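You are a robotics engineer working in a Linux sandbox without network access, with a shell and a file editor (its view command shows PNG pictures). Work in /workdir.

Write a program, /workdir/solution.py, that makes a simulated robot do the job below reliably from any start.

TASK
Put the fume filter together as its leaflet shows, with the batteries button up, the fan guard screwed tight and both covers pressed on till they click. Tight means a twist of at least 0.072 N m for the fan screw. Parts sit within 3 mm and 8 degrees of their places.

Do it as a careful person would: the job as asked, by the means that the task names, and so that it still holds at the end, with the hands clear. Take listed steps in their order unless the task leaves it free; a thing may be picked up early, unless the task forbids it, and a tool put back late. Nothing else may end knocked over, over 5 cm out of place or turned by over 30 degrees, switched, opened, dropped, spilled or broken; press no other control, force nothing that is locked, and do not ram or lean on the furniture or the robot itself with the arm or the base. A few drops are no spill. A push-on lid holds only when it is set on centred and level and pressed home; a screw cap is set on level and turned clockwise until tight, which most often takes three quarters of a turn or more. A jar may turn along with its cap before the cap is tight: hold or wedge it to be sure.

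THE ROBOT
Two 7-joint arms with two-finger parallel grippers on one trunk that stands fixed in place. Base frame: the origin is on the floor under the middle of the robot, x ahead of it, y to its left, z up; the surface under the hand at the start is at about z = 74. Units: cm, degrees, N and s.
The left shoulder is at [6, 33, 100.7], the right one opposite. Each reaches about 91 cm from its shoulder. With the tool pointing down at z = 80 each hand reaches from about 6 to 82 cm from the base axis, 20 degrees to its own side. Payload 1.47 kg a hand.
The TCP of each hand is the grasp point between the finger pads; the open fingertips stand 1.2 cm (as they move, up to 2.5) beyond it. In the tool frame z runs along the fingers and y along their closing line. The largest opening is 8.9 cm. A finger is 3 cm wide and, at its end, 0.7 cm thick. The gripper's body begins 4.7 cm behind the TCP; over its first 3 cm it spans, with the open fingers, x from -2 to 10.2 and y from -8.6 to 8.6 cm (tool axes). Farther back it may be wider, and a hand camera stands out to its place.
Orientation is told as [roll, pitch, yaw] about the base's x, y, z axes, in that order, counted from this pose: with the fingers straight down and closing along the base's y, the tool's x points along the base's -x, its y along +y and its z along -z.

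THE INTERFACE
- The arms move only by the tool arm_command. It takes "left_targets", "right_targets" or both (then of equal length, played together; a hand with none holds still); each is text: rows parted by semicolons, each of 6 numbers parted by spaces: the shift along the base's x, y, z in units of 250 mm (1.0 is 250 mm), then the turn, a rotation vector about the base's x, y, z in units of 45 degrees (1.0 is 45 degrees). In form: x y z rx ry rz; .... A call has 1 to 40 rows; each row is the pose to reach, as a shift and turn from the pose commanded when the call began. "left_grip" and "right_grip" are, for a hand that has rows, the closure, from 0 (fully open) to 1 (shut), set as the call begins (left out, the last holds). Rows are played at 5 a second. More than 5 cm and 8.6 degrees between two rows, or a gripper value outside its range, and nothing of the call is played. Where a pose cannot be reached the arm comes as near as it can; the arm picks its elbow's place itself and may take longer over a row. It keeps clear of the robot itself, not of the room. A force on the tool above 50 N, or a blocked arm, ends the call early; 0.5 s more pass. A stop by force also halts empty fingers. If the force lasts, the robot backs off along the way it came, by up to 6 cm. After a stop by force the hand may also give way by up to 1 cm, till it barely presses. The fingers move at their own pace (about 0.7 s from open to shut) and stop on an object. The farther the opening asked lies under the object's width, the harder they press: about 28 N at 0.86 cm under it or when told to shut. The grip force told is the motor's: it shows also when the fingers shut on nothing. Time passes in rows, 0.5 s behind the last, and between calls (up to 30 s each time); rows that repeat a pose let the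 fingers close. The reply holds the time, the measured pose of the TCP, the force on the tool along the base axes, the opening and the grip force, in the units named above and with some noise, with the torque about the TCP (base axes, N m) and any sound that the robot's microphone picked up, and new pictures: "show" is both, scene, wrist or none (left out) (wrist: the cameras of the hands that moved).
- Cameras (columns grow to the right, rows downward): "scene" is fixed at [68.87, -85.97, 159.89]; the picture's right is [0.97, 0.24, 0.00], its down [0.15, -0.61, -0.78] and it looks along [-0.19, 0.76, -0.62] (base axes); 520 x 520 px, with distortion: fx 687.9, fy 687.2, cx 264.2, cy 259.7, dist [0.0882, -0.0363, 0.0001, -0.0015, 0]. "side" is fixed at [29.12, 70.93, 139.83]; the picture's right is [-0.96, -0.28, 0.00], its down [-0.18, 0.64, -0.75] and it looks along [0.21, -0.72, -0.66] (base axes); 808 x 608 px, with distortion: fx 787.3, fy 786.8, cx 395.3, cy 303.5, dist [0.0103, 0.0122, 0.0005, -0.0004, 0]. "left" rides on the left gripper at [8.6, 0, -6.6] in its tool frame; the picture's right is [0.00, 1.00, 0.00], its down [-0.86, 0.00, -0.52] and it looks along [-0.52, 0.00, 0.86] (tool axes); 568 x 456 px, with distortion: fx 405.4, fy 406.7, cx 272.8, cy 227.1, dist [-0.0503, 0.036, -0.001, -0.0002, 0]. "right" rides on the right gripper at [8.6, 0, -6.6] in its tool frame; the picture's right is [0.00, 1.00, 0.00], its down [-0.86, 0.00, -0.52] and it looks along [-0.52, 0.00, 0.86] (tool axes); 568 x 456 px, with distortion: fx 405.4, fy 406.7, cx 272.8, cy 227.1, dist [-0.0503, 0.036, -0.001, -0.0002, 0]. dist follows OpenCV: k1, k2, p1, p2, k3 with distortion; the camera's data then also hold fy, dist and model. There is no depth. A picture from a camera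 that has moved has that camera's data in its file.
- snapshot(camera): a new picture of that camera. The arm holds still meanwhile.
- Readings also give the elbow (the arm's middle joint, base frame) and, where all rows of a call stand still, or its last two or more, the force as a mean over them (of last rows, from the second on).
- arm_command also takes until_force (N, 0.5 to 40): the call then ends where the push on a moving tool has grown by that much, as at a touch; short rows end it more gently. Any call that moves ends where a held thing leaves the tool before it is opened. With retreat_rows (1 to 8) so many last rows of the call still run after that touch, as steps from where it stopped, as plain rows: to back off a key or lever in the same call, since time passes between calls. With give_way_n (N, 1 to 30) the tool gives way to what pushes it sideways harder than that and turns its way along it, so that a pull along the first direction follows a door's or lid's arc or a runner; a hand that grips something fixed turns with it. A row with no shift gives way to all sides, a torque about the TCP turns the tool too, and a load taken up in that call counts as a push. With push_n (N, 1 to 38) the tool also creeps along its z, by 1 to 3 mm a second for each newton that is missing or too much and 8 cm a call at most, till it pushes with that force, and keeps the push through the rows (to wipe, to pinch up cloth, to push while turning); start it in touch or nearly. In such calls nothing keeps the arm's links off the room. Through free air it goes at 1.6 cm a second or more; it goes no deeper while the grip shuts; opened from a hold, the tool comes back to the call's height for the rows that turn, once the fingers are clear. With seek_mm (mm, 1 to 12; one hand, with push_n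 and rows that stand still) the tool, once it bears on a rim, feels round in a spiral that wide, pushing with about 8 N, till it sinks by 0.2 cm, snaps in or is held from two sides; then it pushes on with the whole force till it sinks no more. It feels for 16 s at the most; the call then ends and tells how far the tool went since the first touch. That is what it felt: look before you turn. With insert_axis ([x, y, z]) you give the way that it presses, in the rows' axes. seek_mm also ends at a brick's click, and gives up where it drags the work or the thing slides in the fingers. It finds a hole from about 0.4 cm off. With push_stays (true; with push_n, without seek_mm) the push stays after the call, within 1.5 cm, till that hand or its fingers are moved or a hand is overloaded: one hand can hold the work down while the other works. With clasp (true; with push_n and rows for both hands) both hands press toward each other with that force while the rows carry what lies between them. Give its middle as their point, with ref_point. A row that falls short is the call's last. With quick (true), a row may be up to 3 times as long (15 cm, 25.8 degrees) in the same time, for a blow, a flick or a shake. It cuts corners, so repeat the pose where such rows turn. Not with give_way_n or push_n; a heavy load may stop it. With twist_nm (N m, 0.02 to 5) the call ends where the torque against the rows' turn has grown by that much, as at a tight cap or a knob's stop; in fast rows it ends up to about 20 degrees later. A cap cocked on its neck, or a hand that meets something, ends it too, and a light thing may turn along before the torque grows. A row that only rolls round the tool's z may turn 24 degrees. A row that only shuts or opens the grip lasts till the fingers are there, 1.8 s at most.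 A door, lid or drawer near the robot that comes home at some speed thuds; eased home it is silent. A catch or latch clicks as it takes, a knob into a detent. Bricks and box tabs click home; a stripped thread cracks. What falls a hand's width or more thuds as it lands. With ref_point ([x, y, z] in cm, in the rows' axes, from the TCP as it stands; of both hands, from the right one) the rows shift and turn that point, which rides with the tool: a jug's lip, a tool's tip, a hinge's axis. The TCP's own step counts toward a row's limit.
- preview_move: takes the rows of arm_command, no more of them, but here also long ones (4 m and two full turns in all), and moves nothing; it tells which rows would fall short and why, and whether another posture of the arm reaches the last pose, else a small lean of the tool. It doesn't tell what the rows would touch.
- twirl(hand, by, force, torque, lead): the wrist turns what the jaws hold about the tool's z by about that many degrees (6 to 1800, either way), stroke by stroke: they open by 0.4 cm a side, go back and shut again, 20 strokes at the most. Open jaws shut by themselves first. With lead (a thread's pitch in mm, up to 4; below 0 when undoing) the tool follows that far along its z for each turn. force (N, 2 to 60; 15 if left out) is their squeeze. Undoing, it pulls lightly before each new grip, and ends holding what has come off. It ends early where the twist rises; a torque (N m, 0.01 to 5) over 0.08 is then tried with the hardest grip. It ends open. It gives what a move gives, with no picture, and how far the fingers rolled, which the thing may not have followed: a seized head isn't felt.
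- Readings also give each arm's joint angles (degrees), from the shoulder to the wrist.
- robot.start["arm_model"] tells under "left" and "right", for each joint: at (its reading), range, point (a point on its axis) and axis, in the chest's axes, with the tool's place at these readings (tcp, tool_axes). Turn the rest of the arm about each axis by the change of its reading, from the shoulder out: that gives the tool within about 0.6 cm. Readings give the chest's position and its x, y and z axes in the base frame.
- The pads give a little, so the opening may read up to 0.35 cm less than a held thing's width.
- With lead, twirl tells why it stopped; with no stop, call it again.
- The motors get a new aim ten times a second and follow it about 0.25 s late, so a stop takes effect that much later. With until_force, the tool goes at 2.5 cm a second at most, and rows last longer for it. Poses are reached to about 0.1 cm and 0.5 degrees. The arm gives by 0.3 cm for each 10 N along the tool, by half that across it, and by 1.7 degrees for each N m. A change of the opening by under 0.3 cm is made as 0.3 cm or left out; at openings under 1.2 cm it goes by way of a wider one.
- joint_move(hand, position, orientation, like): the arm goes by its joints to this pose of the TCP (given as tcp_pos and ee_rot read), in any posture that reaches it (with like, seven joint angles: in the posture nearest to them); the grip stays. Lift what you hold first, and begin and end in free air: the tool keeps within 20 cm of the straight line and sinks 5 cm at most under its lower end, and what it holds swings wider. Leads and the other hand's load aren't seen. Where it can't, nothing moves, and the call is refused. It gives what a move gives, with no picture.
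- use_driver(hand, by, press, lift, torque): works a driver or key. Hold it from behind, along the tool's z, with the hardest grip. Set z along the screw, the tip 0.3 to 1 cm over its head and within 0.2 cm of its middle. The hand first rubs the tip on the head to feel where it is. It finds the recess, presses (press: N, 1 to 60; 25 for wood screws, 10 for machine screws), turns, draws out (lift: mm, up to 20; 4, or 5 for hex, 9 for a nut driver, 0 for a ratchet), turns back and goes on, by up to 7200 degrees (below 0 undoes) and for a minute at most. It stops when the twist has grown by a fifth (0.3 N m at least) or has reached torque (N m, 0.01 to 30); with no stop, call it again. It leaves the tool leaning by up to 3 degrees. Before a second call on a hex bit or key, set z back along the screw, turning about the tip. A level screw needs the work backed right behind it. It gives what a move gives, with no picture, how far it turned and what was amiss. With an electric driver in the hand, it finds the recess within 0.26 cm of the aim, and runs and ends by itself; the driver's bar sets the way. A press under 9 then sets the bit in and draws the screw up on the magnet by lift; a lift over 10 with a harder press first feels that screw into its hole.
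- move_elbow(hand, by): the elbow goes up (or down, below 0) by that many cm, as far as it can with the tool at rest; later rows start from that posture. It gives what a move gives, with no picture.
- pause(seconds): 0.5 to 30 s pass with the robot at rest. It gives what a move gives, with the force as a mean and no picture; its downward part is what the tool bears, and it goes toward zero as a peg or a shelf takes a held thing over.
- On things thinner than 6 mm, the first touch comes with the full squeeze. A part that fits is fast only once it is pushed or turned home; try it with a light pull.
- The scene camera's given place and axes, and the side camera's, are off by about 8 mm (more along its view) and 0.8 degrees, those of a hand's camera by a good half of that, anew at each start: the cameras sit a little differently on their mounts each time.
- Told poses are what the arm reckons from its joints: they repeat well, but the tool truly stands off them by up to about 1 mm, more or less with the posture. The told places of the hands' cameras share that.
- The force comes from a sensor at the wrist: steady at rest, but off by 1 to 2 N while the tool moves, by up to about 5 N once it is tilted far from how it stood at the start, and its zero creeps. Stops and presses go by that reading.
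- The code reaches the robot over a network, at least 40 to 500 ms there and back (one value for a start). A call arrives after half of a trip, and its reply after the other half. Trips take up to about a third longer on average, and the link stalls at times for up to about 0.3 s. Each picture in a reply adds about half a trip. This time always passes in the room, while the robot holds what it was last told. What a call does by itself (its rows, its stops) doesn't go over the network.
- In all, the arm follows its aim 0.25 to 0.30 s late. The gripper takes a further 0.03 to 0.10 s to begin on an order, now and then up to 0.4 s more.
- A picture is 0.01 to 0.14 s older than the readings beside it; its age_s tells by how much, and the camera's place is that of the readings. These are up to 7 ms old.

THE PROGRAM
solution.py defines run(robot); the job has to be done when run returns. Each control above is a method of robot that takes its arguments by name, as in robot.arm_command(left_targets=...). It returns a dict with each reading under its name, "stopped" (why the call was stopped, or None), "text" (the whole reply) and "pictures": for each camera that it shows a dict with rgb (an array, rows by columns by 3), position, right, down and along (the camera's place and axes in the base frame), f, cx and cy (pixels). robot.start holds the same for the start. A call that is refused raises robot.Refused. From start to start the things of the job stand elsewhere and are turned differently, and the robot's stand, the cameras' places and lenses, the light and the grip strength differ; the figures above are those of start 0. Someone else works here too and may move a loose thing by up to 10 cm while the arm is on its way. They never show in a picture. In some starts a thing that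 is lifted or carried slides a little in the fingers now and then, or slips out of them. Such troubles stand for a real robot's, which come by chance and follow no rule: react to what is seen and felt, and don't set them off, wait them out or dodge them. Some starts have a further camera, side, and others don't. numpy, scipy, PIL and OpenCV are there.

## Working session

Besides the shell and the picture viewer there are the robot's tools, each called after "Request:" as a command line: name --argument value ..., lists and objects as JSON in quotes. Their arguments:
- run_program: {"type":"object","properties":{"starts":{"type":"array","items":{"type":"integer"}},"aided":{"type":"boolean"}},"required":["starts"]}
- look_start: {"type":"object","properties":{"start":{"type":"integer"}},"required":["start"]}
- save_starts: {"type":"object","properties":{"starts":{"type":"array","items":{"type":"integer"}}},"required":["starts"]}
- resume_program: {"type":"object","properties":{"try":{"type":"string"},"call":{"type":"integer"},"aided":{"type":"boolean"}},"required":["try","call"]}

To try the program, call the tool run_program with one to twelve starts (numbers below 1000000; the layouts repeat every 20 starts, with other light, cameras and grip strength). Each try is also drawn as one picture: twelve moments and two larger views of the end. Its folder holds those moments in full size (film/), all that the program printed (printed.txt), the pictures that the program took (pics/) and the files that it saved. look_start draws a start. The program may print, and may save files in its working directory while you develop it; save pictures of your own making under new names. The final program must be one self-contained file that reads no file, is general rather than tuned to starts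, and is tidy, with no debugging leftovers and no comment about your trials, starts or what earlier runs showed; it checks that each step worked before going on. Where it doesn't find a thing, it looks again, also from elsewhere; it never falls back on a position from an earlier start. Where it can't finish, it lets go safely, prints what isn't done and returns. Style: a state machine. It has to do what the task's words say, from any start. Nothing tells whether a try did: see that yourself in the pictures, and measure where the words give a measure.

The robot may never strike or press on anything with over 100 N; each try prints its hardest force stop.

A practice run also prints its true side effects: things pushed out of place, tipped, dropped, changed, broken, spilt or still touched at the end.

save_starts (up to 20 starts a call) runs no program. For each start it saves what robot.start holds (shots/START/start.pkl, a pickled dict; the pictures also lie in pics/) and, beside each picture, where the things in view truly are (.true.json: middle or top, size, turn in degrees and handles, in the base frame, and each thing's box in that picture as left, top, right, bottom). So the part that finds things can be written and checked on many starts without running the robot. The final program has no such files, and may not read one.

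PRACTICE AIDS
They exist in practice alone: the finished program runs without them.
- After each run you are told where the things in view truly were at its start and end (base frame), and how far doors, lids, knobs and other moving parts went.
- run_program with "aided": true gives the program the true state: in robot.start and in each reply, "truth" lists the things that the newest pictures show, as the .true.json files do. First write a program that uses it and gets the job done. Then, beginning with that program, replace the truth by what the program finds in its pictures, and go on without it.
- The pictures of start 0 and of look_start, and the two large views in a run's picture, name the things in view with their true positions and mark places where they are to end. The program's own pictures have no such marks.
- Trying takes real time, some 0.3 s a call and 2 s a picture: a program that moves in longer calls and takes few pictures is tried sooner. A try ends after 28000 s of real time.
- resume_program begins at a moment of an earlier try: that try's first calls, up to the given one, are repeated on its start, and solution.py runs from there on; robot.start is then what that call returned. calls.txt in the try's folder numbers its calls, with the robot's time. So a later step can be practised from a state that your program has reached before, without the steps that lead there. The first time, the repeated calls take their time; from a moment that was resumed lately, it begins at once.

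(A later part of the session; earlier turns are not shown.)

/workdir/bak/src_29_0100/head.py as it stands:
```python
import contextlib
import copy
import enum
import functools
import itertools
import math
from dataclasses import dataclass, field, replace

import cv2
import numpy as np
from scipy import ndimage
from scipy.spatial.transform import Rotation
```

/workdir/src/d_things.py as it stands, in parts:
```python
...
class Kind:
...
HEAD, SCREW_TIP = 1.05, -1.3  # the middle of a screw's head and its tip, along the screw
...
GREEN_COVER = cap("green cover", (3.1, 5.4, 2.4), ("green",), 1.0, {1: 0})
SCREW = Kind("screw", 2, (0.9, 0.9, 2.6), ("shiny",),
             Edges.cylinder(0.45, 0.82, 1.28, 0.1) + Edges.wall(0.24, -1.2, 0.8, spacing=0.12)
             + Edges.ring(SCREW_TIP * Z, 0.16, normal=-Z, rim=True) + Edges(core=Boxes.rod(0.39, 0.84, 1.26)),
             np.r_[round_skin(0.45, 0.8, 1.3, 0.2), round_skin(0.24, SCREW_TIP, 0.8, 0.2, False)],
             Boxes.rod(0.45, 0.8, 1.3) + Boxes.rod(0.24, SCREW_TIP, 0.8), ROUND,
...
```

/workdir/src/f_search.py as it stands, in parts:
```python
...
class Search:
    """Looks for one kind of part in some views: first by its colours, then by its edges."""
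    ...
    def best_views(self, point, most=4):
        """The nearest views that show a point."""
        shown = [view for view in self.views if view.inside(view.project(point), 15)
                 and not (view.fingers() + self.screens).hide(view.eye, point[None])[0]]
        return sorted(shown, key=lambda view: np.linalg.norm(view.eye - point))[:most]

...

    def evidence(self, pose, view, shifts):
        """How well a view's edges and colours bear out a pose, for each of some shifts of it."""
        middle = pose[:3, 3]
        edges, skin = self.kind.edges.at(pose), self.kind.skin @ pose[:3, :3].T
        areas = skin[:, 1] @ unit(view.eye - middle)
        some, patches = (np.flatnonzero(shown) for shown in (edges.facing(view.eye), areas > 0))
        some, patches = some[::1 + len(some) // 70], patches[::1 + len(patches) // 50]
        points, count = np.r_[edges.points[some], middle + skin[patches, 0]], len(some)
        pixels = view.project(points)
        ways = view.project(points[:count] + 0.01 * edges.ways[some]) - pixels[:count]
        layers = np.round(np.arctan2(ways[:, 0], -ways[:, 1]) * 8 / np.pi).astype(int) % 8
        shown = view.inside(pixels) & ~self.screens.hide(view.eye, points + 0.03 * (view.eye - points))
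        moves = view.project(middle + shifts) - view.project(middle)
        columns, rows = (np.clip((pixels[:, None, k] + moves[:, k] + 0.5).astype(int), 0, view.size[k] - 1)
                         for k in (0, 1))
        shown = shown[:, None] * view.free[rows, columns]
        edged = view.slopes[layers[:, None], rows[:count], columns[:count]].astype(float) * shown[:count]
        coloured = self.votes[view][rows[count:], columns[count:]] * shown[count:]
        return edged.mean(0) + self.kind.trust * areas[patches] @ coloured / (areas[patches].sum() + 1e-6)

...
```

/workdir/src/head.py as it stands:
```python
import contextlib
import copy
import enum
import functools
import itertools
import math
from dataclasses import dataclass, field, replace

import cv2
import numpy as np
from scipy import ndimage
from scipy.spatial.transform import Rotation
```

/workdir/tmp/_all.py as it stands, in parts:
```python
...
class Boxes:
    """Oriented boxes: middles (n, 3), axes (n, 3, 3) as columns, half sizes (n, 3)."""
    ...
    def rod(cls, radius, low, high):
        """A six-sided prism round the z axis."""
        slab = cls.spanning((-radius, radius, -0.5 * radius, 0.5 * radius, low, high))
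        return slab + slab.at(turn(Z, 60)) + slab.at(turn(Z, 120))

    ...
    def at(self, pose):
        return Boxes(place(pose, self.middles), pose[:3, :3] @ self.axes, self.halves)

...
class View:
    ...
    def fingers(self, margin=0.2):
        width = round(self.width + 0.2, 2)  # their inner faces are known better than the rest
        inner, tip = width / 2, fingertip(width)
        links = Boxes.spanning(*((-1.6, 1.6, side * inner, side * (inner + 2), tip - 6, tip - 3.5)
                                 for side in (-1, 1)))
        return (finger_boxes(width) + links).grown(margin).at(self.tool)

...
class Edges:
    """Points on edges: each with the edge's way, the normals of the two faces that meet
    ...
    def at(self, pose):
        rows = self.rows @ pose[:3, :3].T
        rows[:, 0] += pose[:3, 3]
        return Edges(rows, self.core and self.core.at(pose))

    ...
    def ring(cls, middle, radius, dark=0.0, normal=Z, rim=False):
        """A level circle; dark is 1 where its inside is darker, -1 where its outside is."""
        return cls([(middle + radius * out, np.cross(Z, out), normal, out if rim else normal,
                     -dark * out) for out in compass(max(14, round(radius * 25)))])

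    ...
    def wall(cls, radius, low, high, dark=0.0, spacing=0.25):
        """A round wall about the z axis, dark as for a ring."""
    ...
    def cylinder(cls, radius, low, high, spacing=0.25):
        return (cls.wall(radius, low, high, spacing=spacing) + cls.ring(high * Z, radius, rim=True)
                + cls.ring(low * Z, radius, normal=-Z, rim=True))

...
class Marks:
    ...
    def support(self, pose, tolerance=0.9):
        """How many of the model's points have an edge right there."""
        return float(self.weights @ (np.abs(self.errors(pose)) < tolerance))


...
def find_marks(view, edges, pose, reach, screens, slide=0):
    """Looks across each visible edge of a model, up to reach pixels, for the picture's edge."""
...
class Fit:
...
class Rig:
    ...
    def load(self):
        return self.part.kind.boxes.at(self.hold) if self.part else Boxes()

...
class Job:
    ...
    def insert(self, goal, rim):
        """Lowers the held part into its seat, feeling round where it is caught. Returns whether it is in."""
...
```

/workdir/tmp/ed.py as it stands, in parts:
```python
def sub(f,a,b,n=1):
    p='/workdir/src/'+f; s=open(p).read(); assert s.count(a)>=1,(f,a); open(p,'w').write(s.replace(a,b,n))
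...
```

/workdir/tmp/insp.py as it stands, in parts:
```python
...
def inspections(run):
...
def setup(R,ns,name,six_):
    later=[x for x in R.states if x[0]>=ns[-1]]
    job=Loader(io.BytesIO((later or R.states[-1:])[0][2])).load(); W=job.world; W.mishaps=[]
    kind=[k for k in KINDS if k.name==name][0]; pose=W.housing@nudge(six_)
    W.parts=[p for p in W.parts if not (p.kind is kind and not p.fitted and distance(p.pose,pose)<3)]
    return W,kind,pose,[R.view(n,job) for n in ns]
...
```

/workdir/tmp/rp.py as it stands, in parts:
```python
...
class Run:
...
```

```bash
cd /workdir; cat tmp/t_g3.py tmp/lib.py; python3 - <<'E'
import pickle
d=pickle.load(open('/workdir/tmp/g3.pkl','rb')); print(type(d),len(d)); print(d[0])
E
```

```text
from insp import *
import glob
rows=[]
for r in sorted(glob.glob('/workdir/runs/02[2-4]*')):
    run=os.path.basename(r); R=Run(run); last=None
    for a in inspections(run):
        if a[2]!='screw' or (last is not None and np.linalg.norm(last-a[3][:3])<.3 and run<'023'): continue
        last=a[3][:3]
        W,kind,pose,views=setup(R,*a[1:4]); S=Search(W,kind,views)
        true=abs(a[3][2]+3.24)<.04 and a[3][0]>-25 or run=='022_start0'
        if (run,a[1][0]) in (('022_start4',124),('024_start36',510)): true=False
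        F=[]
        for v in views:
            e=kind.edges.at(pose); px=v.project(e.points); keep=e.facing(v.eye)&v.inside(px)&~(S.screens+v.fingers()).hide(v.eye,e.points+.03*(v.eye-e.points))
            if keep.sum()<.5*e.facing(v.eye).sum(): F.append([np.nan]*4); continue
            ways=v.project(e.points+.01*e.ways)-px; lay=np.round(np.arctan2(ways[:,0],-ways[:,1])*8/np.pi).astype(int)%8
            c=np.clip((px+.5).astype(int),0,v.size-1); s=v.slopes[lay,c[:,1],c[:,0]].astype(float)
            head=kind.edges.points[:,2]>.81
            sk=kind.skin@pose[:3,:3].T; ar=np.maximum(sk[:,1]@unit(v.eye-pose[:3,3]),0); vo=v.sample(v.project(pose[:3,3]+sk[:,0])[None],S.votes[v])[0]
            m=find_marks(v,kind.edges,pose,3,S.screens+v.fingers())
            F.append([s[keep&head].mean(),s[keep&~head].mean() if (keep&~head).any() else 0,ar@vo/ar.sum(),m.support(pose,1.2)/len(m.points)])
        F=np.array(F); rows.append((true,run[9:],a[1][0],a[4],F))
pickle.dump(rows,open('/workdir/tmp/g3.pkl','wb'))
for t,run,n,m,F in sorted(rows,key=lambda r:(r[0],r[3])):
    if not t or m<.76: print(int(t),run,n,m,'n',np.isfinite(F[:,0]).sum(),'mean',np.nanmean(F,0).round(2),'min',np.nanmin(F,0).round(2))
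import glob,sys,pickle,json,os
_src=''.join(open(f).read() for f in ['/workdir/src/head.py']+sorted(glob.glob('/workdir/src/[a-z]_*.py')))
_src+=open('/workdir/tmp/dev.py').read()+'\ndef note(*a): VERBOSE[0] and print(*a)\ndef show(*a): pass\nVERBOSE=[False]\n'
open('/workdir/tmp/_all.py','w').write(_src)
from _all import *
from mont import mont
np.set_printoptions(precision=3,suppress=True,linewidth=200)
def tool_of(r,h):
    T=shift(*r[h+'_tcp_pos']); T[:3,:3]=Rotation.from_euler('xyz',r[h+'_ee_rot'],degrees=True).as_matrix()@DOWN[:3,:3]; return T
def bgr(v): return np.ascontiguousarray(v.rgb[...,::-1]).astype(np.uint8)
def load_views(run,mounts=None,width=OPEN):
    mounts=mounts if mounts is not None else {h:Mount() for h in HANDS}
    out=[]
    for f in sorted(glob.glob(f'/workdir/runs/{run}/pics/*.png'),key=lambda f:(int(os.path.basename(f).split('_')[0]),f)):
        n,h=os.path.basename(f)[:-4].split('_')
        if h not in HANDS or int(n)==0: continue
        p=json.load(open(f[:-4]+'.json')); p['rgb']=cv2.imread(f)[...,::-1]
        v=View(p,width,mounts[h]); v.hand=h; v.name=f'{n}{h[0]}'; out.append(v)
    return out
SHORT={'blue cartridge cover':'blue cover','carbon cartridge':'carbon','fan guard':'guard','fan screw':'screw','filter fan':'fan','fume filter housing':'H','fume filter parts board':'B','green battery':'battery','green battery cover':'green cover','stubby screwdriver':'driver','yellow dust filter':'yellow','fume filter leaflet':'L'}
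def truth(start):
    T={}
    for f in glob.glob(f'/workdir/shots/{start%20}/pics/*.true.json'):
        for t in json.load(open(f))['things']:
            if t['name'] in SHORT: T[(t['name'],tuple(t['centre']))]=dict(t,kind=SHORT[t['name']])
    return list(T.values())
def calibrated(run):
    cal=pickle.load(open('/workdir/tmp/cal2.pkl','rb'))
    return load_views(run,{h:Mount(*cal[run,h][:2]) for h in HANDS}),{h:cal[run,h][2] for h in HANDS}
def draw(v,edges,pose,im=None,S=1,col=(0,0,255),screens=Boxes()):
    im=cv2.resize(bgr(v),None,fx=S,fy=S,interpolation=cv2.INTER_CUBIC) if im is None else im
    m=find_marks(v,edges,pose,2,screens)
    for q in (v.project(place(pose,m.points))+.5)*S-.5: cv2.circle(im,tuple((q*16).astype(int)),12,col,-1,16,4)
    return im
def crop(im,c,r):
    return cv2.getRectSubPix(im,(2*r,2*r),(float(c[0]),float(c[1])))
def gamma(im,g=.7): return (255*(im/255.)**g).astype(np.uint8)
KIND={'driver':DRIVER,'battery':BATTERY,'yellow':FILTER,'carbon':CARTRIDGE,'fan':FAN,'guard':GUARD,'blue cover':BLUE_COVER,'green cover':GREEN_COVER,'screw':SCREW}
def world_of(st,rng=np.random.default_rng(0)):
    T=truth(st); w=World(); H=[t for t in T if t['kind']=='H'][0]['centre']
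    w.housing=shift(H[0],H[1],78.5)@turn(Z,-90); w.leaflet=w.housing@shift(0,14.0,TABLE_TOP)@turn(X,62)
    for t in T:
        if t['kind'] in KIND and 'size' in t and t['kind']!='driver':
            k=KIND[t['kind']]; P=shift(*t['centre'])@turn(Z,t['yaw'])
            if k is SCREW: P=shift(*t['centre'][:2],75.25)@turn(Z,rng.uniform(0,360))@turn(Y,83)
            elif k is BATTERY and t['tilt']>5: P=shift(*t['centre'])@turn(Z,0 if t['tilt']<80 else 180)@turn(Y,t['tilt'])
            elif k is CARTRIDGE and t['tilt']>5: P=P@turn(Y,t['tilt'])
            elif t['tilt']>5:
                c=place(inverse(w.housing),t['centre']); out=w.housing[:3,:3]@(X if abs(c[0])-33>c[1]-11 else Y)
                P=shift(*t['centre'])@turn(np.cross(Z,out),t['tilt'])@turn(Z,t['yaw'])
            w.parts.append(Part(k,P))
    return w

def state(path):
    H,active,housing,leaflet,parts,arms,calls=pickle.load(open('/workdir/runs/'+path,'rb'))
    return H,{h:Mount(c,t) for h,(c,t,_) in arms.items()},parts

def surveyed(st):
    run=os.path.basename(glob.glob(f'/workdir/runs/02[01]_start{st}')[0])
    H,out=pickle.load(open(f'/workdir/runs/{run}/cal.pkl','rb'))
    V=load_views(run,{h:Mount(*out[h][:4]) for h in HANDS})
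    w=World(); w.housing=H
    return w,V[7:11]+V[17:21],V[1:7]+V[11:17]
SURVEYED=[s for s in range(20) if s not in (10,11)]
def six(pose): return np.r_[pose[:3, 3], rotation_vector(pose)].round(2)
def closeups(st):
    V,H=calibrated(f'008_start{st}')
    for h in HANDS:
        vs=[v for v in V if v.hand==h]
        deck=place(H[h],[[(x,y,0) for x in range(-8,3) for y in (-3.3,3.3)]])
        vs[0].mount.white=np.median([v.sample(v.project(deck),v.tint)[0] for v in vs[:10] if v.inside(v.project(deck)).all()],(0,1))
        vs[0].mount.base=H['right']@inverse(H[h])
    w=World(); w.housing=H['right']; w.leaflet=w.housing@shift(0,14.5,TABLE_TOP)@turn(X,62)
    return w,V
<class 'list'> 80
(np.True_, '0', 82, 0.77, array([[0.21916297, 0.31163127, 0.41965177, 0.43976498],
       [0.26932933, 0.32338587, 0.0106188 , 0.69762802],
       [0.2659111 , 0.34094573, 0.41418736, 0.33061796],
       [0.16231089, 0.39995232, 0.16405463, 0.73529412]]))
```

```bash
cd /workdir; cat tmp/t_f6.py; for r in runs/02[2-4]*; do grep -A3 "== CHECK.* screw" $r/log.txt | grep -E "^guard" | awk '{printf "%s/%s ", $(NF-1), $NF}'; done; echo; grep -h "^guard" runs/02[2-4]*/log.txt | awk '{print $(NF-1)}' | sort -n | uniq -c | tr '\n' ' '
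```

```text
from lib import *
import time
from multiprocessing import Pool
def one(st):
    w,S,C=surveyed(st); lines=[]
    t0=time.time(); w.leaflet=spot_leaflet(S,w.housing); lines.append(f'{st}')
    P,m=Search(w,DRIVER,S).in_stand(); lines.append(f'drv {m:.2f} {six(inverse(w.housing@STAND)@P)[[3,4,5]].round()}'); w.parts.append(Part(DRIVER,P,True)); T=truth(st)
    for k in KINDS[1:]:
        out=[]
        for n in range(k.count):
            e=Search(w,k,S).best(False)
            if not e: out.append('MISSING'); continue
            P,m=e
            t=min((t for t in T if KIND.get(t['kind']) is k),key=lambda t:np.linalg.norm(P[:3,3]-t['centre']))
            d=np.linalg.norm(P[:3,3]-t['centre']); tilt=angle_between(P[:3,2],Z)
            bad=d>.45 or (abs(tilt-t['tilt'])>6)
            out.append(f"{m:.2f}"+(f"(d{d:.1f},t{tilt:.0f}/{t.get('tilt')})" if bad else ''))
            if m>.25: w.parts.append(Part(k,P))
        lines.append(k.name.split()[-1][:4]+' '+' '.join(out))
    return '|'.join(lines)+f'|{time.time()-t0:.0f}s'
with Pool(2,maxtasksperchild=1) as p:
    for l in p.imap(one,list(map(int,sys.argv[1:])) or SURVEYED): print(l)
0.93/375 0.95/328 0.91/372 0.94/330 0.91/344 0.97/329 0.26/330 0.96/354 0.93/313 
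      2 0.15       1 0.18       1 0.19       2 0.21       1 0.22       3 0.23       3 0.26       1 0.28       1 0.29       1 0.34       1 0.49       1 0.58       1 0.71       1 0.75       1 0.87       1 0.88       1 0.9       4 0.91       3 0.92       5 0.93      11 0.94      10 0.95       7 0.96       5 0.97       1 0.98 
```

```bash
cd /workdir; python3 - <<'E'
import pickle,numpy as np,warnings
warnings.simplefilter('ignore')
np.set_printoptions(precision=2,suppress=True,linewidth=200)
d=pickle.load(open('/workdir/tmp/g3.pkl','rb'))
out=[]
for t,run,n,m,F in d:
    k=np.isfinite(F[:,0]).sum(); mean=np.nanmean(F,0)
    s=np.nansum(F,0)/max(k,3.5)
    sc=min(s[0]/0.22,s[1]/0.36,1.1)*0.5+0.5*min(s[3]/0.6,1.1)
    out.append((round(sc,2),int(t),run,n,m,k,mean))
out.sort(key=lambda r:r[0])
for o in out[:44]: print(*o)
print([ (o[0],o[1]) for o in out[44:]])
E
```

```text
0.12 0 4 116 0.64 1 [0.32 0.   0.19 0.49]
0.24 0 4 124 0.76 1 [0.22 0.34 0.49 0.46]
0.27 0 42 461 0.72 1 [0.22 0.48 0.24 0.57]
0.27 0 42 610 0.58 1 [0.24 0.52 0.08 0.48]
0.34 0 42 620 0.67 1 [0.3  0.48 0.5  0.63]
0.34 0 42 761 0.58 2 [0.22 0.25 0.   0.3 ]
0.4 0 42 751 0.7 2 [0.24 0.27 0.15 0.39]
0.41 0 42 372 0.76 3 [ 0.17  0.08 -0.03  0.43]
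0.42 0 42 630 0.66 2 [0.17 0.41 0.02 0.42]
0.42 0 42 741 0.58 2 [ 0.18  0.45 -0.05  0.41]
0.42 0 42 781 0.79 2 [ 0.2   0.46 -0.    0.34]
0.44 0 42 721 0.59 2 [ 0.18  0.45 -0.    0.43]
0.45 0 42 352 0.65 3 [ 0.23  0.13 -0.11  0.42]
0.46 0 4 132 0.44 2 [ 0.31  0.35 -0.36  0.37]
0.51 0 20 257 0.62 4 [0.33 0.11 0.31 0.43]
0.51 0 42 362 0.64 2 [0.29 0.37 0.13 0.46]
0.53 0 34 497 0.6 3 [0.11 0.44 0.   0.44]
0.54 0 34 508 0.59 4 [0.12 0.45 0.   0.32]
0.58 0 4 141 0.82 4 [0.1  0.35 0.22 0.42]
0.63 0 4 149 0.75 4 [0.13 0.39 0.21 0.39]
0.65 0 34 438 0.54 3 [0.24 0.3  0.02 0.41]
0.66 0 34 477 0.55 3 [ 0.2   0.32 -0.02  0.39]
0.68 0 42 771 0.64 4 [0.22 0.19 0.24 0.5 ]
0.7 0 34 457 0.56 3 [ 0.2   0.33 -0.02  0.43]
0.71 0 36 510 0.67 3 [0.16 0.35 0.17 0.56]
0.76 0 36 519 0.71 4 [0.24 0.26 0.38 0.48]
0.77 1 21 331 0.72 4 [0.17 0.35 0.24 0.47]
0.79 1 0 91 0.76 4 [0.27 0.25 0.37 0.53]
0.84 1 36 93 0.89 4 [0.2  0.34 0.53 0.46]
0.84 0 42 731 0.56 4 [0.21 0.25 0.25 0.59]
0.86 1 21 89 0.88 4 [0.18 0.32 0.56 0.56]
0.89 0 36 485 0.64 4 [0.2  0.43 0.12 0.52]
0.89 1 42 84 0.73 4 [0.21 0.39 0.12 0.5 ]
0.91 1 21 425 0.44 4 [0.23 0.29 0.16 0.6 ]
0.92 0 36 382 0.56 4 [0.23 0.36 0.   0.5 ]
0.93 1 4 108 0.83 4 [0.22 0.35 0.39 0.54]
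0.93 1 20 193 0.88 4 [0.19 0.39 0.4  0.61]
0.93 1 25 370 0.76 4 [0.21 0.29 0.35 0.63]
0.93 1 42 451 0.73 4 [0.2  0.39 0.15 0.58]
0.94 1 0 82 0.77 4 [0.23 0.34 0.25 0.55]
0.94 1 9 376 0.76 4 [0.2  0.37 0.23 0.57]
0.94 1 42 342 0.75 4 [0.2  0.4  0.14 0.58]
0.95 1 13 124 0.85 4 [0.22 0.39 0.32 0.55]
0.95 1 21 390 0.7 4 [0.2  0.37 0.31 0.6 ]
[(np.float64(0.95), 1), (np.float64(0.96), 1), (np.float64(0.97), 1), (np.float64(0.97), 1), (np.float64(0.98), 1), (np.float64(0.98), 1), (np.float64(0.98), 1), (np.float64(0.99), 0), (np.float64(1.0), 1), (np.float64(1.0), 1), (np.float64(1.01), 1), (np.float64(1.01), 1), (np.float64(1.01), 1), (np.float64(1.01), 1), (np.float64(1.02), 0), (np.float64(1.02), 0), (np.float64(1.03), 1), (np.float64(1.03), 1), (np.float64(1.03), 0), (np.float64(1.04), 1), (np.float64(1.05), 1), (np.float64(1.05), 1), (np.float64(1.05), 1), (np.float64(1.05), 0), (np.float64(1.07), 1), (np.float64(1.07), 1), (np.float64(1.07), 0), (np.float64(1.07), 1), (np.float64(1.09), 1), (np.float64(1.09), 1), (1.1, 1), (1.1, 1), (1.1, 1), (1.1, 1), (np.float64(1.1), 1), (1.1, 1)]
```

```bash
cd /workdir; cp -r src bak/src_29_0050; cat tmp/ed.py; python3 - <<'E'
import sys; sys.path.insert(0,'tmp')
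from ed import *
f='src/d_things.py'
sub(f,'''SCREW = Kind("screw", 2, (0.9, 0.9, 2.6), ("shiny",),
             Edges.cylinder(0.45, 0.82, 1.28, 0.1) + Edges.wall(0.24, -1.2, 0.8, spacing=0.12)
             + Edges.ring(SCREW_TIP * Z, 0.16, normal=-Z, rim=True) + Edges(core=Boxes.rod(0.39, 0.84, 1.26)),
''','''HEAD_EDGES = Edges.cylinder(0.45, 0.82, 1.28, 0.1)
SHANK_EDGES = (Edges.wall(0.24, -1.2, 0.8, spacing=0.12) + Edges.ring(SCREW_TIP * Z, 0.16, normal=-Z, rim=True)
               + Edges(core=Boxes.rod(0.39, 0.84, 1.26)))
SCREW = Kind("screw", 2, (0.9, 0.9, 2.6), ("shiny",), HEAD_EDGES + SHANK_EDGES,
''')
f='src/f_search.py'
sub(f,'''    def evidence(self, pose, view, shifts):
        """How well a view's edges and colours bear out a pose, for each of some shifts of it."""
        middle = pose[:3, 3]
        edges, skin = self.kind.edges.at(pose), self.kind.skin @ pose[:3, :3].T
''','''    def evidence(self, pose, view, shifts, edges=None):
        """How well a view's edges and colours bear out a pose, for each of some shifts of it."""
        middle = pose[:3, 3]
        edges, skin = (edges or self.kind.edges).at(pose), self.kind.skin @ pose[:3, :3].T
''')
E
cat > tmp/t_h1.py <<'E'
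from insp import *
import glob
rows=[]
for r in sorted(glob.glob('/workdir/runs/02[2-4]*')):
    run=os.path.basename(r); R=Run(run); last=None
    for a in inspections(run):
        if a[2]!='screw' or (last is not None and np.linalg.norm(last-a[3][:3])<.3 and run<'023'): continue
        last=a[3][:3]
        W,kind,pose,views=setup(R,*a[1:4]); S=Search(W,kind,views)
        views=S.best_views(pose[:3,3]) or views
        h,s=(np.mean([S.evidence(pose,v,np.zeros((1,3)),e) for v in views]) for e in (HEAD_EDGES,SHANK_EDGES))
        sup=Fit(pose,[find_marks(v,kind.edges,pose,3,S.screens+v.fingers()) for v in views])
        sup=sum(m.support(pose,1.2) for m in sup.marks)/max(sup.count,12)
        rows.append((run[9:],a[1][0],a[3][:3],a[4],len(views),h,s,sup))
pickle.dump(rows,open('/workdir/tmp/h1.pkl','wb'))
E
cd tmp; OMP_NUM_THREADS=1 timeout 500 python3 t_h1.py; python3 - <<'E'
import pickle,numpy as np
np.set_printoptions(precision=1,suppress=True,linewidth=200)
d=pickle.load(open('/workdir/tmp/h1.pkl','rb'))
o=[(round(0.5*min(h/.3,s/.44,1)+.5*min(sup/.6,1),2),run,n,p,m,k,round(h,2),round(s,2),round(sup,2)) for run,n,p,m,k,h,s,sup in d]
o.sort(key=lambda r:r[0])
for x in o[:52]: print(*x)
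print([(x[1],x[3][:2].round().tolist()) for x in o[52:]])
E
```

```text
def sub(f,a,b,n=1):
    p='/workdir/src/'+f; s=open(p).read(); assert s.count(a)>=1,(f,a); open(p,'w').write(s.replace(a,b,n))
def between(f,a,z,b):
    """replace from the start of a up to (not including) z"""
    p='/workdir/src/'+f; s=open(p).read(); i=s.index(a); j=s.index(z,i+1) if z else len(s); open(p,'w').write(s[:i]+b+s[j:])Traceback (most recent call last):
  File "<stdin>", line 4, in <module>
  File "/workdir/tmp/ed.py", line 2, in sub
    p='/workdir/src/'+f; s=open(p).read(); assert s.count(a)>=1,(f,a); open(p,'w').write(s.replace(a,b,n))
                           ~~~~^^^
FileNotFoundError: [Errno 2] No such file or directory: '/workdir/src/src/d_things.py'
Traceback (most recent call last):
  File "/workdir/tmp/t_h1.py", line 11, in <module>
    h,s=(np.mean([S.evidence(pose,v,np.zeros((1,3)),e) for v in views]) for e in (HEAD_EDGES,SHANK_EDGES))
                                                                                  ^^^^^^^^^^
NameError: name 'HEAD_EDGES' is not defined
Traceback (most recent call last):
  File "<stdin>", line 3, in <module>
FileNotFoundError: [Errno 2] No such file or directory: '/workdir/tmp/h1.pkl'
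```

```bash
cd /workdir; python3 - <<'E'
import sys; sys.path.insert(0,'tmp')
from ed import *
f='d_things.py'
sub(f,'''SCREW = Kind("screw", 2, (0.9, 0.9, 2.6), ("shiny",),
             Edges.cylinder(0.45, 0.82, 1.28, 0.1) + Edges.wall(0.24, -1.2, 0.8, spacing=0.12)
             + Edges.ring(SCREW_TIP * Z, 0.16, normal=-Z, rim=True) + Edges(core=Boxes.rod(0.39, 0.84, 1.26)),
''','''HEAD_EDGES = Edges.cylinder(0.45, 0.82, 1.28, 0.1)
SHANK_EDGES = (Edges.wall(0.24, -1.2, 0.8, spacing=0.12) + Edges.ring(SCREW_TIP * Z, 0.16, normal=-Z, rim=True)
               + Edges(core=Boxes.rod(0.39, 0.84, 1.26)))
SCREW = Kind("screw", 2, (0.9, 0.9, 2.6), ("shiny",), HEAD_EDGES + SHANK_EDGES,
''')
f='f_search.py'
sub(f,'''    def evidence(self, pose, view, shifts):
        """How well a view's edges and colours bear out a pose, for each of some shifts of it."""
        middle = pose[:3, 3]
        edges, skin = self.kind.edges.at(pose), self.kind.skin @ pose[:3, :3].T
''','''    def evidence(self, pose, view, shifts, edges=None):
        """How well a view's edges and colours bear out a pose, for each of some shifts of it."""
        middle = pose[:3, 3]
        edges, skin = (edges or self.kind.edges).at(pose), self.kind.skin @ pose[:3, :3].T
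''')
E
cd tmp; OMP_NUM_THREADS=1 timeout 500 python3 t_h1.py; python3 - <<'E'
import pickle,numpy as np
np.set_printoptions(precision=1,suppress=True,linewidth=200)
d=pickle.load(open('/workdir/tmp/h1.pkl','rb'))
o=[(round(0.5*min(h/.3,s/.44,1)+.5*min(sup/.6,1),2),run,n,p,m,k,round(h,2),round(s,2),round(sup,2)) for run,n,p,m,k,h,s,sup in d]
o.sort(key=lambda r:r[0])
for x in o[:46]: print(*x)
print([(x[1],*x[3][:2].round().astype(int).tolist()) for x in o[46:]])
E
```

```text
0.47 34 508 [7.3 0.1 2.1] 0.59 4 0.12 0.45 0.32
0.53 42 761 [-26.1  -6.4  -2.2] 0.58 2 0.21 0.24 0.31
0.55 34 497 [7.1 0.  2.1] 0.6 3 0.11 0.44 0.44
0.58 20 257 [-24.6 -20.6  -2.3] 0.62 4 0.42 0.2 0.43
0.6 4 132 [24.8 -1.  -2.8] 0.44 2 0.22 0.26 0.37
0.62 42 741 [-25.7  -6.7  -2.2] 0.58 2 0.17 0.35 0.4
0.65 4 141 [-1.8 -2.5  0.8] 0.82 4 0.18 0.43 0.43
0.65 34 438 [ 9.6  2.9 -2.5] 0.54 3 0.25 0.31 0.36
0.65 34 477 [ 9.6  2.8 -2.5] 0.55 3 0.19 0.31 0.4
0.66 42 781 [ 18.6 -13.3  -3.2] 0.79 2 0.23 0.47 0.34
0.67 42 630 [-27.4  -6.6  -2.2] 0.66 2 0.19 0.43 0.42
0.67 42 721 [-25.7  -6.6  -2.2] 0.59 2 0.19 0.37 0.43
0.69 34 457 [ 9.6  2.8 -2.5] 0.56 3 0.2 0.32 0.43
0.71 4 149 [-1.6 -2.1  0.8] 0.75 4 0.22 0.48 0.4
0.72 42 771 [-27.4 -20.1  -2.8] 0.64 4 0.3 0.27 0.5
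0.8 21 331 [ -3.  -11.9  -3.2] 0.72 4 0.25 0.43 0.46
0.8 36 382 [5.3 1.8 2.5] 0.56 4 0.23 0.36 0.49
0.8 36 510 [ 7.8 -8.1 -3.2] 0.67 3 0.21 0.41 0.55
0.83 42 84 [-9.5  7.8 -3.3] 0.73 4 0.25 0.44 0.51
0.83 42 362 [-26.3  -5.8  -3.2] 0.64 2 0.28 0.42 0.43
0.84 36 519 [ 7.1 -8.  -2.5] 0.71 4 0.37 0.39 0.48
0.85 0 91 [-27.4 -20.6  -3.3] 0.76 4 0.38 0.36 0.54
0.85 36 485 [ 5.  -3.6  2.2] 0.64 4 0.25 0.48 0.53
0.87 42 471 [ 18.7 -13.6  -3.2] 0.63 4 0.22 0.37 0.66
0.87 42 731 [-29.6 -20.3  -3.2] 0.56 4 0.29 0.33 0.59
0.88 4 124 [ 30.2 -15.4  -3.2] 0.76 1 0.39 0.51 0.46
0.88 42 792 [ 18.7 -13.6  -3.2] 0.68 4 0.23 0.42 0.63
0.89 21 425 [ 3.9 -6.7 -3.2] 0.44 4 0.28 0.34 0.6
0.89 36 93 [-17.9  -7.   -3.2] 0.89 4 0.36 0.5 0.46
0.89 42 352 [-29.3 -19.5  -2.4] 0.65 1 0.46 0.43 0.48
0.89 42 372 [-28.8 -19.9  -2.6] 0.76 1 0.51 nan 0.47
0.89 42 451 [-9.5  7.8 -3.3] 0.73 4 0.25 0.44 0.58
0.89 42 600 [-9.6  7.8 -3.3] 0.71 4 0.24 0.42 0.63
0.9 42 342 [-9.6  7.9 -3.3] 0.75 4 0.25 0.45 0.58
0.9 42 610 [-39.8  -5.7  -3.4] 0.58 1 0.34 0.62 0.48
0.91 4 116 [11.3 -5.1 -2.5] 0.64 1 0.42 nan 0.49
0.91 42 550 [ 18.7 -13.6  -3.2] 0.7 4 0.25 0.41 0.62
0.91 42 641 [ 18.8 -13.5  -3.2] 0.68 4 0.24 0.4 0.62
0.91 42 711 [-9.6  7.9 -3.3] 0.73 4 0.26 0.44 0.58
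0.92 36 441 [ -3.1 -12.   -3.2] 0.78 4 0.25 0.47 0.68
0.92 42 69 [ 18.7 -13.6  -3.2] 0.72 4 0.25 0.42 0.63
0.94 9 376 [ -0.  -11.9  -3.2] 0.76 4 0.27 0.44 0.58
0.94 20 66 [ 21.8 -16.7  -3.2] 0.69 4 0.28 0.39 0.66
0.94 25 80 [ -3.8 -15.   -3.2] 0.71 4 0.26 0.42 0.68
0.94 42 461 [ 18.7 -13.5  -3.2] 0.72 1 0.28 0.55 0.57
0.94 42 751 [-29.1 -19.9  -2.6] 0.7 1 0.45 0.62 0.52
[('0', 9, 7), ('4', 5, -11), ('20', 22, -17), ('21', 4, -7), ('25', 0, -15), ('25', 0, -12), ('13', 20, 9), ('21', 17, -3), ('36', 2, -16), ('36', -6, -15), ('42', 19, -14), ('42', -10, 8), ('21', 4, -7), ('9', 1, -12), ('13', 0, 10), ('9', 15, -5), ('9', 8, -17), ('20', 9, 7), ('20', 9, 7), ('20', 9, 7), ('24', 5, -11), ('24', 23, -13), ('24', 0, -12), ('33', 20, 9), ('33', 0, 10), ('21', 0, -12), ('25', -4, -7), ('34', 20, -13), ('34', 11, -1), ('34', 11, -1), ('42', -31, -20), ('53', 0, 10), ('53', 20, 9), ('53', 0, -12)]/workdir/tmp/_all.py:1215: RuntimeWarning: Mean of empty slice.
  return edged.mean(0) + self.kind.trust * areas[patches] @ coloured / (areas[patches].sum() + 1e-6)
numpy/_core/_methods.py:136: RuntimeWarning: invalid value encountered in divide
  ret = um.true_divide(
```

```bash
cd /workdir; cat > tmp/t_h2.py <<'E'
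from insp import *
import glob
rows=[]
TRUE={}
for r in sorted(glob.glob('/workdir/runs/02[2-4]*')):
    run=os.path.basename(r); R=Run(run); last=None
    for a in inspections(run):
        if a[2]!='screw' or (last is not None and np.linalg.norm(last-a[3][:3])<.3 and run<'023'): continue
        last=a[3][:3]
        W,kind,pose,views=setup(R,*a[1:4]); S=Search(W,kind,views)
        views=S.best_views(pose[:3,3]) or views
        if len(views)<3: continue
        g=np.array(list(itertools.product(np.arange(-.3,.31,.05),np.arange(-.3,.31,.05),[0])))
        hs=[(sum(S.evidence(pose,v,g+(0,0,dz)) for v in views)/len(views)).max() for dz in (0,-.2,-.4,.3)]
        kind.trust=0
        h,s=(np.mean([S.evidence(pose,v,np.zeros((1,3)),e) for v in views]) for e in (HEAD_EDGES,SHANK_EDGES))
        kind.trust=.3
        sup=Fit(pose,[find_marks(v,kind.edges,pose,3,S.screens+v.fingers()) for v in views])
        sup=sum(m.support(pose,1.2) for m in sup.marks)/max(sup.count,12)
        rows.append((run[9:],a[1][0],a[3][:3],a[4],len(views),h,s,sup,np.array(hs)/hs[0]))
pickle.dump(rows,open('/workdir/tmp/h2.pkl','wb'))
E
cd tmp; OMP_NUM_THREADS=1 timeout 500 python3 t_h2.py; python3 - <<'E'
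import pickle,numpy as np
np.set_printoptions(precision=2,suppress=True,linewidth=200)
d=pickle.load(open('/workdir/tmp/h2.pkl','rb'))
o=[(round(0.5*min(h/.21,s/.35,1)+.5*min(sup/.6,1),2),run,n,p.round(1),m,k,round(h,2),round(s,2),round(sup,2),z[1:]) for run,n,p,m,k,h,s,sup,z in d]
o.sort(key=lambda r:r[0])
for x in o: 
    if x[0]<.9 or x[-1][1]>.72 or x[3][0]<-25: print(*x)
print(np.percentile([x[-1][1] for x in o if x[0]>.9],[0,10,50,90,100]))
E
```

```text
0.51 20 257 [-24.6 -20.6  -2.3] 0.62 4 0.33 0.11 0.43 [1.08 1.09 0.84]
0.56 34 508 [7.3 0.  2.1] 0.59 4 0.12 0.45 0.32 [1.05 1.03 0.9 ]
0.6 4 141 [-1.8 -2.5  0.8] 0.82 4 0.1 0.35 0.43 [1.16 1.22 0.92]
0.63 34 497 [7.1 0.  2.1] 0.6 3 0.11 0.44 0.44 [0.99 0.97 0.94]
0.65 4 149 [-1.6 -2.1  0.8] 0.75 4 0.13 0.39 0.4 [1.11 1.11 0.9 ]
0.69 42 771 [-27.4 -20.1  -2.8] 0.64 4 0.22 0.19 0.5 [0.99 0.98 0.98]
0.73 34 438 [ 9.6  2.9 -2.5] 0.54 3 0.24 0.3 0.36 [1.02 0.99 0.9 ]
0.77 36 519 [ 7.1 -8.  -2.4] 0.71 4 0.24 0.26 0.48 [1.01 0.96 0.89]
0.79 21 331 [ -3.  -11.9  -3.2] 0.72 4 0.17 0.35 0.46 [0.94 0.88 0.81]
0.79 34 477 [ 9.6  2.8 -2.6] 0.55 3 0.2 0.32 0.4 [1.03 1.04 0.93]
0.8 0 91 [-27.4 -20.6  -3.3] 0.76 4 0.27 0.25 0.54 [1.02 1.03 0.91]
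0.82 36 510 [ 7.8 -8.1 -3.2] 0.67 3 0.15 0.35 0.55 [0.99 0.98 0.95]
0.83 34 457 [ 9.6  2.8 -2.6] 0.56 3 0.2 0.33 0.43 [1.02 1.03 0.91]
0.85 42 731 [-29.6 -20.3  -3.2] 0.56 4 0.21 0.25 0.59 [0.99 0.99 0.85]
0.86 36 93 [-17.9  -7.   -3.2] 0.89 4 0.2 0.34 0.46 [1.   0.93 0.77]
0.89 21 89 [17.  -3.  -3.2] 0.88 4 0.18 0.32 0.56 [0.93 0.82 0.85]
0.91 36 382 [5.3 1.8 2.6] 0.56 4 0.23 0.36 0.49 [1.06 1.04 0.81]
0.91 42 84 [-9.5  7.8 -3.3] 0.73 4 0.21 0.39 0.51 [1.01 0.91 0.75]
0.92 21 425 [ 3.9 -6.7 -3.2] 0.44 4 0.23 0.29 0.6 [0.97 0.89 0.83]
0.92 25 370 [  0.2 -11.9  -3.2] 0.76 4 0.21 0.29 0.63 [0.92 0.85 0.76]
0.92 36 485 [ 5.  -3.6  2.2] 0.64 4 0.2 0.43 0.53 [0.93 0.95 0.87]
0.94 20 193 [ 9.1  7.  -3.2] 0.88 4 0.19 0.39 0.61 [0.97 0.98 0.78]
0.95 0 82 [ 9.1  7.  -3.2] 0.77 4 0.23 0.34 0.55 [0.87 0.87 0.79]
0.95 4 108 [  5.  -11.2  -3.2] 0.83 4 0.22 0.35 0.54 [1.04 0.95 0.75]
0.95 25 80 [ -3.8 -15.   -3.2] 0.71 4 0.19 0.35 0.68 [0.89 0.8  0.75]
0.95 36 441 [ -3.1 -12.   -3.2] 0.78 4 0.19 0.41 0.68 [0.96 0.85 0.72]
0.95 42 451 [-9.5  7.8 -3.3] 0.73 4 0.2 0.39 0.58 [1.04 0.9  0.76]
0.96 42 342 [-9.6  7.9 -3.3] 0.75 4 0.2 0.4 0.58 [0.99 0.89 0.74]
0.97 13 124 [19.7  9.1 -3.2] 0.85 4 0.22 0.39 0.56 [0.98 0.99 0.75]
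0.97 9 376 [ -0.  -11.9  -3.2] 0.76 4 0.2 0.37 0.58 [0.96 0.86 0.82]
0.97 20 66 [ 21.8 -16.7  -3.2] 0.69 4 0.21 0.33 0.66 [0.94 0.88 0.73]
0.97 21 390 [ 3.9 -6.8 -3.2] 0.7 4 0.2 0.37 0.6 [0.99 0.89 0.79]
0.97 36 338 [ -6.  -15.   -3.2] 0.73 4 0.2 0.33 0.62 [0.96 0.92 0.81]
0.98 20 201 [ 21.8 -16.8  -3.2] 0.72 4 0.22 0.34 0.66 [0.97 0.95 0.87]
0.98 21 98 [ 3.8 -6.9 -3.2] 0.77 4 0.21 0.37 0.59 [1.02 0.94 0.72]
0.98 36 104 [  1.7 -15.7  -3.2] 0.74 4 0.2 0.35 0.65 [0.98 0.89 0.69]
0.98 42 600 [-9.6  7.8 -3.3] 0.71 4 0.2 0.39 0.63 [1.02 0.89 0.73]
0.98 42 711 [-9.6  7.9 -3.3] 0.73 4 0.21 0.39 0.58 [1.01 0.88 0.73]
0.99 42 792 [ 18.7 -13.6  -3.2] 0.68 4 0.2 0.39 0.63 [0.98 0.93 0.76]
0.99 53 94 [19.7  9.1 -3.2] 0.82 4 0.21 0.36 0.6 [0.92 0.86 0.86]
1.0 13 115 [-0.4 10.  -3.3] 0.85 4 0.23 0.39 0.61 [0.9  0.79 0.82]
1.0 9 127 [15.4 -5.1 -3.2] 0.87 4 0.26 0.44 0.69 [0.95 0.8  0.82]
1.0 9 135 [  8.2 -17.2  -3.2] 0.85 4 0.24 0.42 0.62 [0.95 0.91 0.87]
1.0 9 316 [  0.8 -12.3  -3.2] 0.75 4 0.24 0.38 0.64 [1.02 0.96 0.89]
1.0 20 58 [ 9.1  7.  -3.2] 0.8 4 0.24 0.37 0.69 [0.91 0.88 0.79]
1.0 20 249 [ 9.1  7.  -3.2] 0.89 4 0.21 0.38 0.63 [0.97 0.98 0.81]
1.0 24 58 [  4.9 -11.1  -3.2] 0.85 4 0.24 0.36 0.68 [1.01 0.92 0.75]
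1.0 24 66 [ 22.6 -13.2  -3.2] 0.89 4 0.24 0.41 0.7 [0.96 0.84 0.79]
1.0 24 275 [  0.1 -12.   -3.2] 0.94 4 0.27 0.45 0.68 [0.99 0.87 0.72]
1.0 33 79 [19.8  9.2 -3.2] 0.96 4 0.26 0.4 0.68 [0.92 0.85 0.75]
1.0 33 88 [-0.4 10.  -3.2] 0.91 4 0.24 0.41 0.69 [0.92 0.75 0.75]
1.0 21 458 [ -0.1 -11.8  -3.2] 0.93 4 0.24 0.42 0.65 [0.95 0.87 0.8 ]
1.0 25 89 [-4.  -6.7 -3.2] 1.0 4 0.35 0.39 0.73 [0.92 0.83 0.79]
1.0 25 312 [ -0.  -14.9  -3.2] 0.73 4 0.22 0.36 0.76 [0.98 0.9  0.73]
1.0 34 89 [ 19.8 -12.6  -3.3] 0.82 4 0.25 0.4 0.7 [0.92 0.79 0.73]
1.0 34 100 [11.4 -0.6 -3.2] 0.83 4 0.22 0.4 0.62 [0.95 0.9  0.8 ]
1.0 34 412 [11.5 -0.7 -3.2] 0.73 4 0.22 0.41 0.63 [0.94 0.91 0.77]
1.0 42 69 [ 18.7 -13.6  -3.2] 0.72 4 0.22 0.39 0.63 [0.96 0.95 0.76]
1.0 42 383 [ 18.8 -13.6  -3.2] 0.74 4 0.24 0.38 0.71 [0.95 0.92 0.84]
1.0 42 471 [ 18.7 -13.6  -3.2] 0.63 4 0.22 0.37 0.66 [0.95 0.93 0.78]
1.0 42 539 [-9.6  7.9 -3.3] 0.78 4 0.22 0.39 0.63 [1.01 0.86 0.74]
1.0 42 550 [ 18.7 -13.6  -3.2] 0.7 4 0.23 0.39 0.62 [0.95 0.93 0.81]
1.0 42 641 [ 18.8 -13.5  -3.2] 0.68 4 0.22 0.37 0.62 [0.96 0.95 0.79]
1.0 53 82 [-0.4 10.  -3.2] 0.89 4 0.23 0.41 0.65 [0.89 0.79 0.8 ]
1.0 53 309 [ -0.  -11.9  -3.2] 0.87 4 0.22 0.39 0.66 [1.02 0.99 0.8 ]
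[0.75 0.8  0.89 0.97 1.04]
```

```bash
cd /workdir; cat > tmp/t_h3.py <<'E'
from insp import *
import glob
rows=[]
SC={0:[(9.1,7),(21.8,-16.7)]}
FALSE={('20',257),('34',508),('4',141),('34',497),('4',149),('42',771),('34',438),('36',519),('34',477),('0',91),('36',510),('34',457),('42',731)}
for r in sorted(glob.glob('/workdir/runs/02[2-4]*')):
    run=os.path.basename(r); R=Run(run); last=None
    for a in inspections(run):
        if a[2]!='screw' or (last is not None and np.linalg.norm(last-a[3][:3])<.3 and run<'023'): continue
        last=a[3][:3]
        W,kind,pose,views=setup(R,*a[1:4]); S=Search(W,kind,views)
        views=S.best_views(pose[:3,3]) or views
        if len(views)<3: continue
        F=[]
        for reach,tol in ((3,1.2),(4,1.0),(2,1.2),(5,1.5)):
          for e in (HEAD_EDGES,SHANK_EDGES):
            fit=Fit(pose,[find_marks(v,e,pose,reach,S.screens+v.fingers()) for v in views])
            F.append(sum(m.support(pose,tol) for m in fit.marks)/max(fit.count,12))
        rows.append(((run[9:],a[1][0]) not in FALSE,run[9:],a[1][0],a[4],np.array(F)))
for r in rows:
    if not r[0]: print(*r)
T=np.array([r[-1] for r in rows if r[0]]); print(np.percentile(T,[0,5,10,50],0))
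E
cd tmp; OMP_NUM_THREADS=1 timeout 500 python3 t_h3.py
```

```text
False 0 91 0.76 [0.538 0.537 0.425 0.402 0.556 0.573 0.557 0.618]
False 4 141 0.82 [0.288 0.527 0.255 0.445 0.29  0.586 0.355 0.552]
False 4 149 0.75 [0.387 0.412 0.3   0.357 0.391 0.44  0.386 0.419]
False 20 257 0.62 [0.47  0.406 0.359 0.341 0.496 0.417 0.581 0.457]
False 34 438 0.54 [0.421 0.283 0.365 0.236 0.421 0.303 0.43  0.304]
False 34 457 0.56 [0.525 0.369 0.47  0.304 0.555 0.409 0.533 0.375]
False 34 477 0.55 [0.468 0.356 0.417 0.29  0.468 0.398 0.562 0.405]
False 34 497 0.6 [0.344 0.504 0.262 0.416 0.344 0.508 0.402 0.551]
False 34 508 0.59 [0.181 0.415 0.125 0.343 0.181 0.415 0.238 0.491]
False 36 510 0.67 [0.349 0.678 0.237 0.57  0.402 0.694 0.427 0.785]
False 36 519 0.71 [0.466 0.483 0.393 0.397 0.477 0.508 0.514 0.5  ]
False 42 731 0.56 [0.594 0.59  0.476 0.546 0.605 0.59  0.607 0.731]
False 42 771 0.64 [0.421 0.553 0.315 0.446 0.43  0.568 0.471 0.544]
[[0.392 0.469 0.267 0.358 0.397 0.49  0.452 0.4  ]
 [0.429 0.499 0.317 0.398 0.455 0.548 0.481 0.484]
 [0.458 0.552 0.344 0.432 0.477 0.605 0.483 0.53 ]
 [0.55  0.674 0.453 0.558 0.579 0.722 0.599 0.657]]
```

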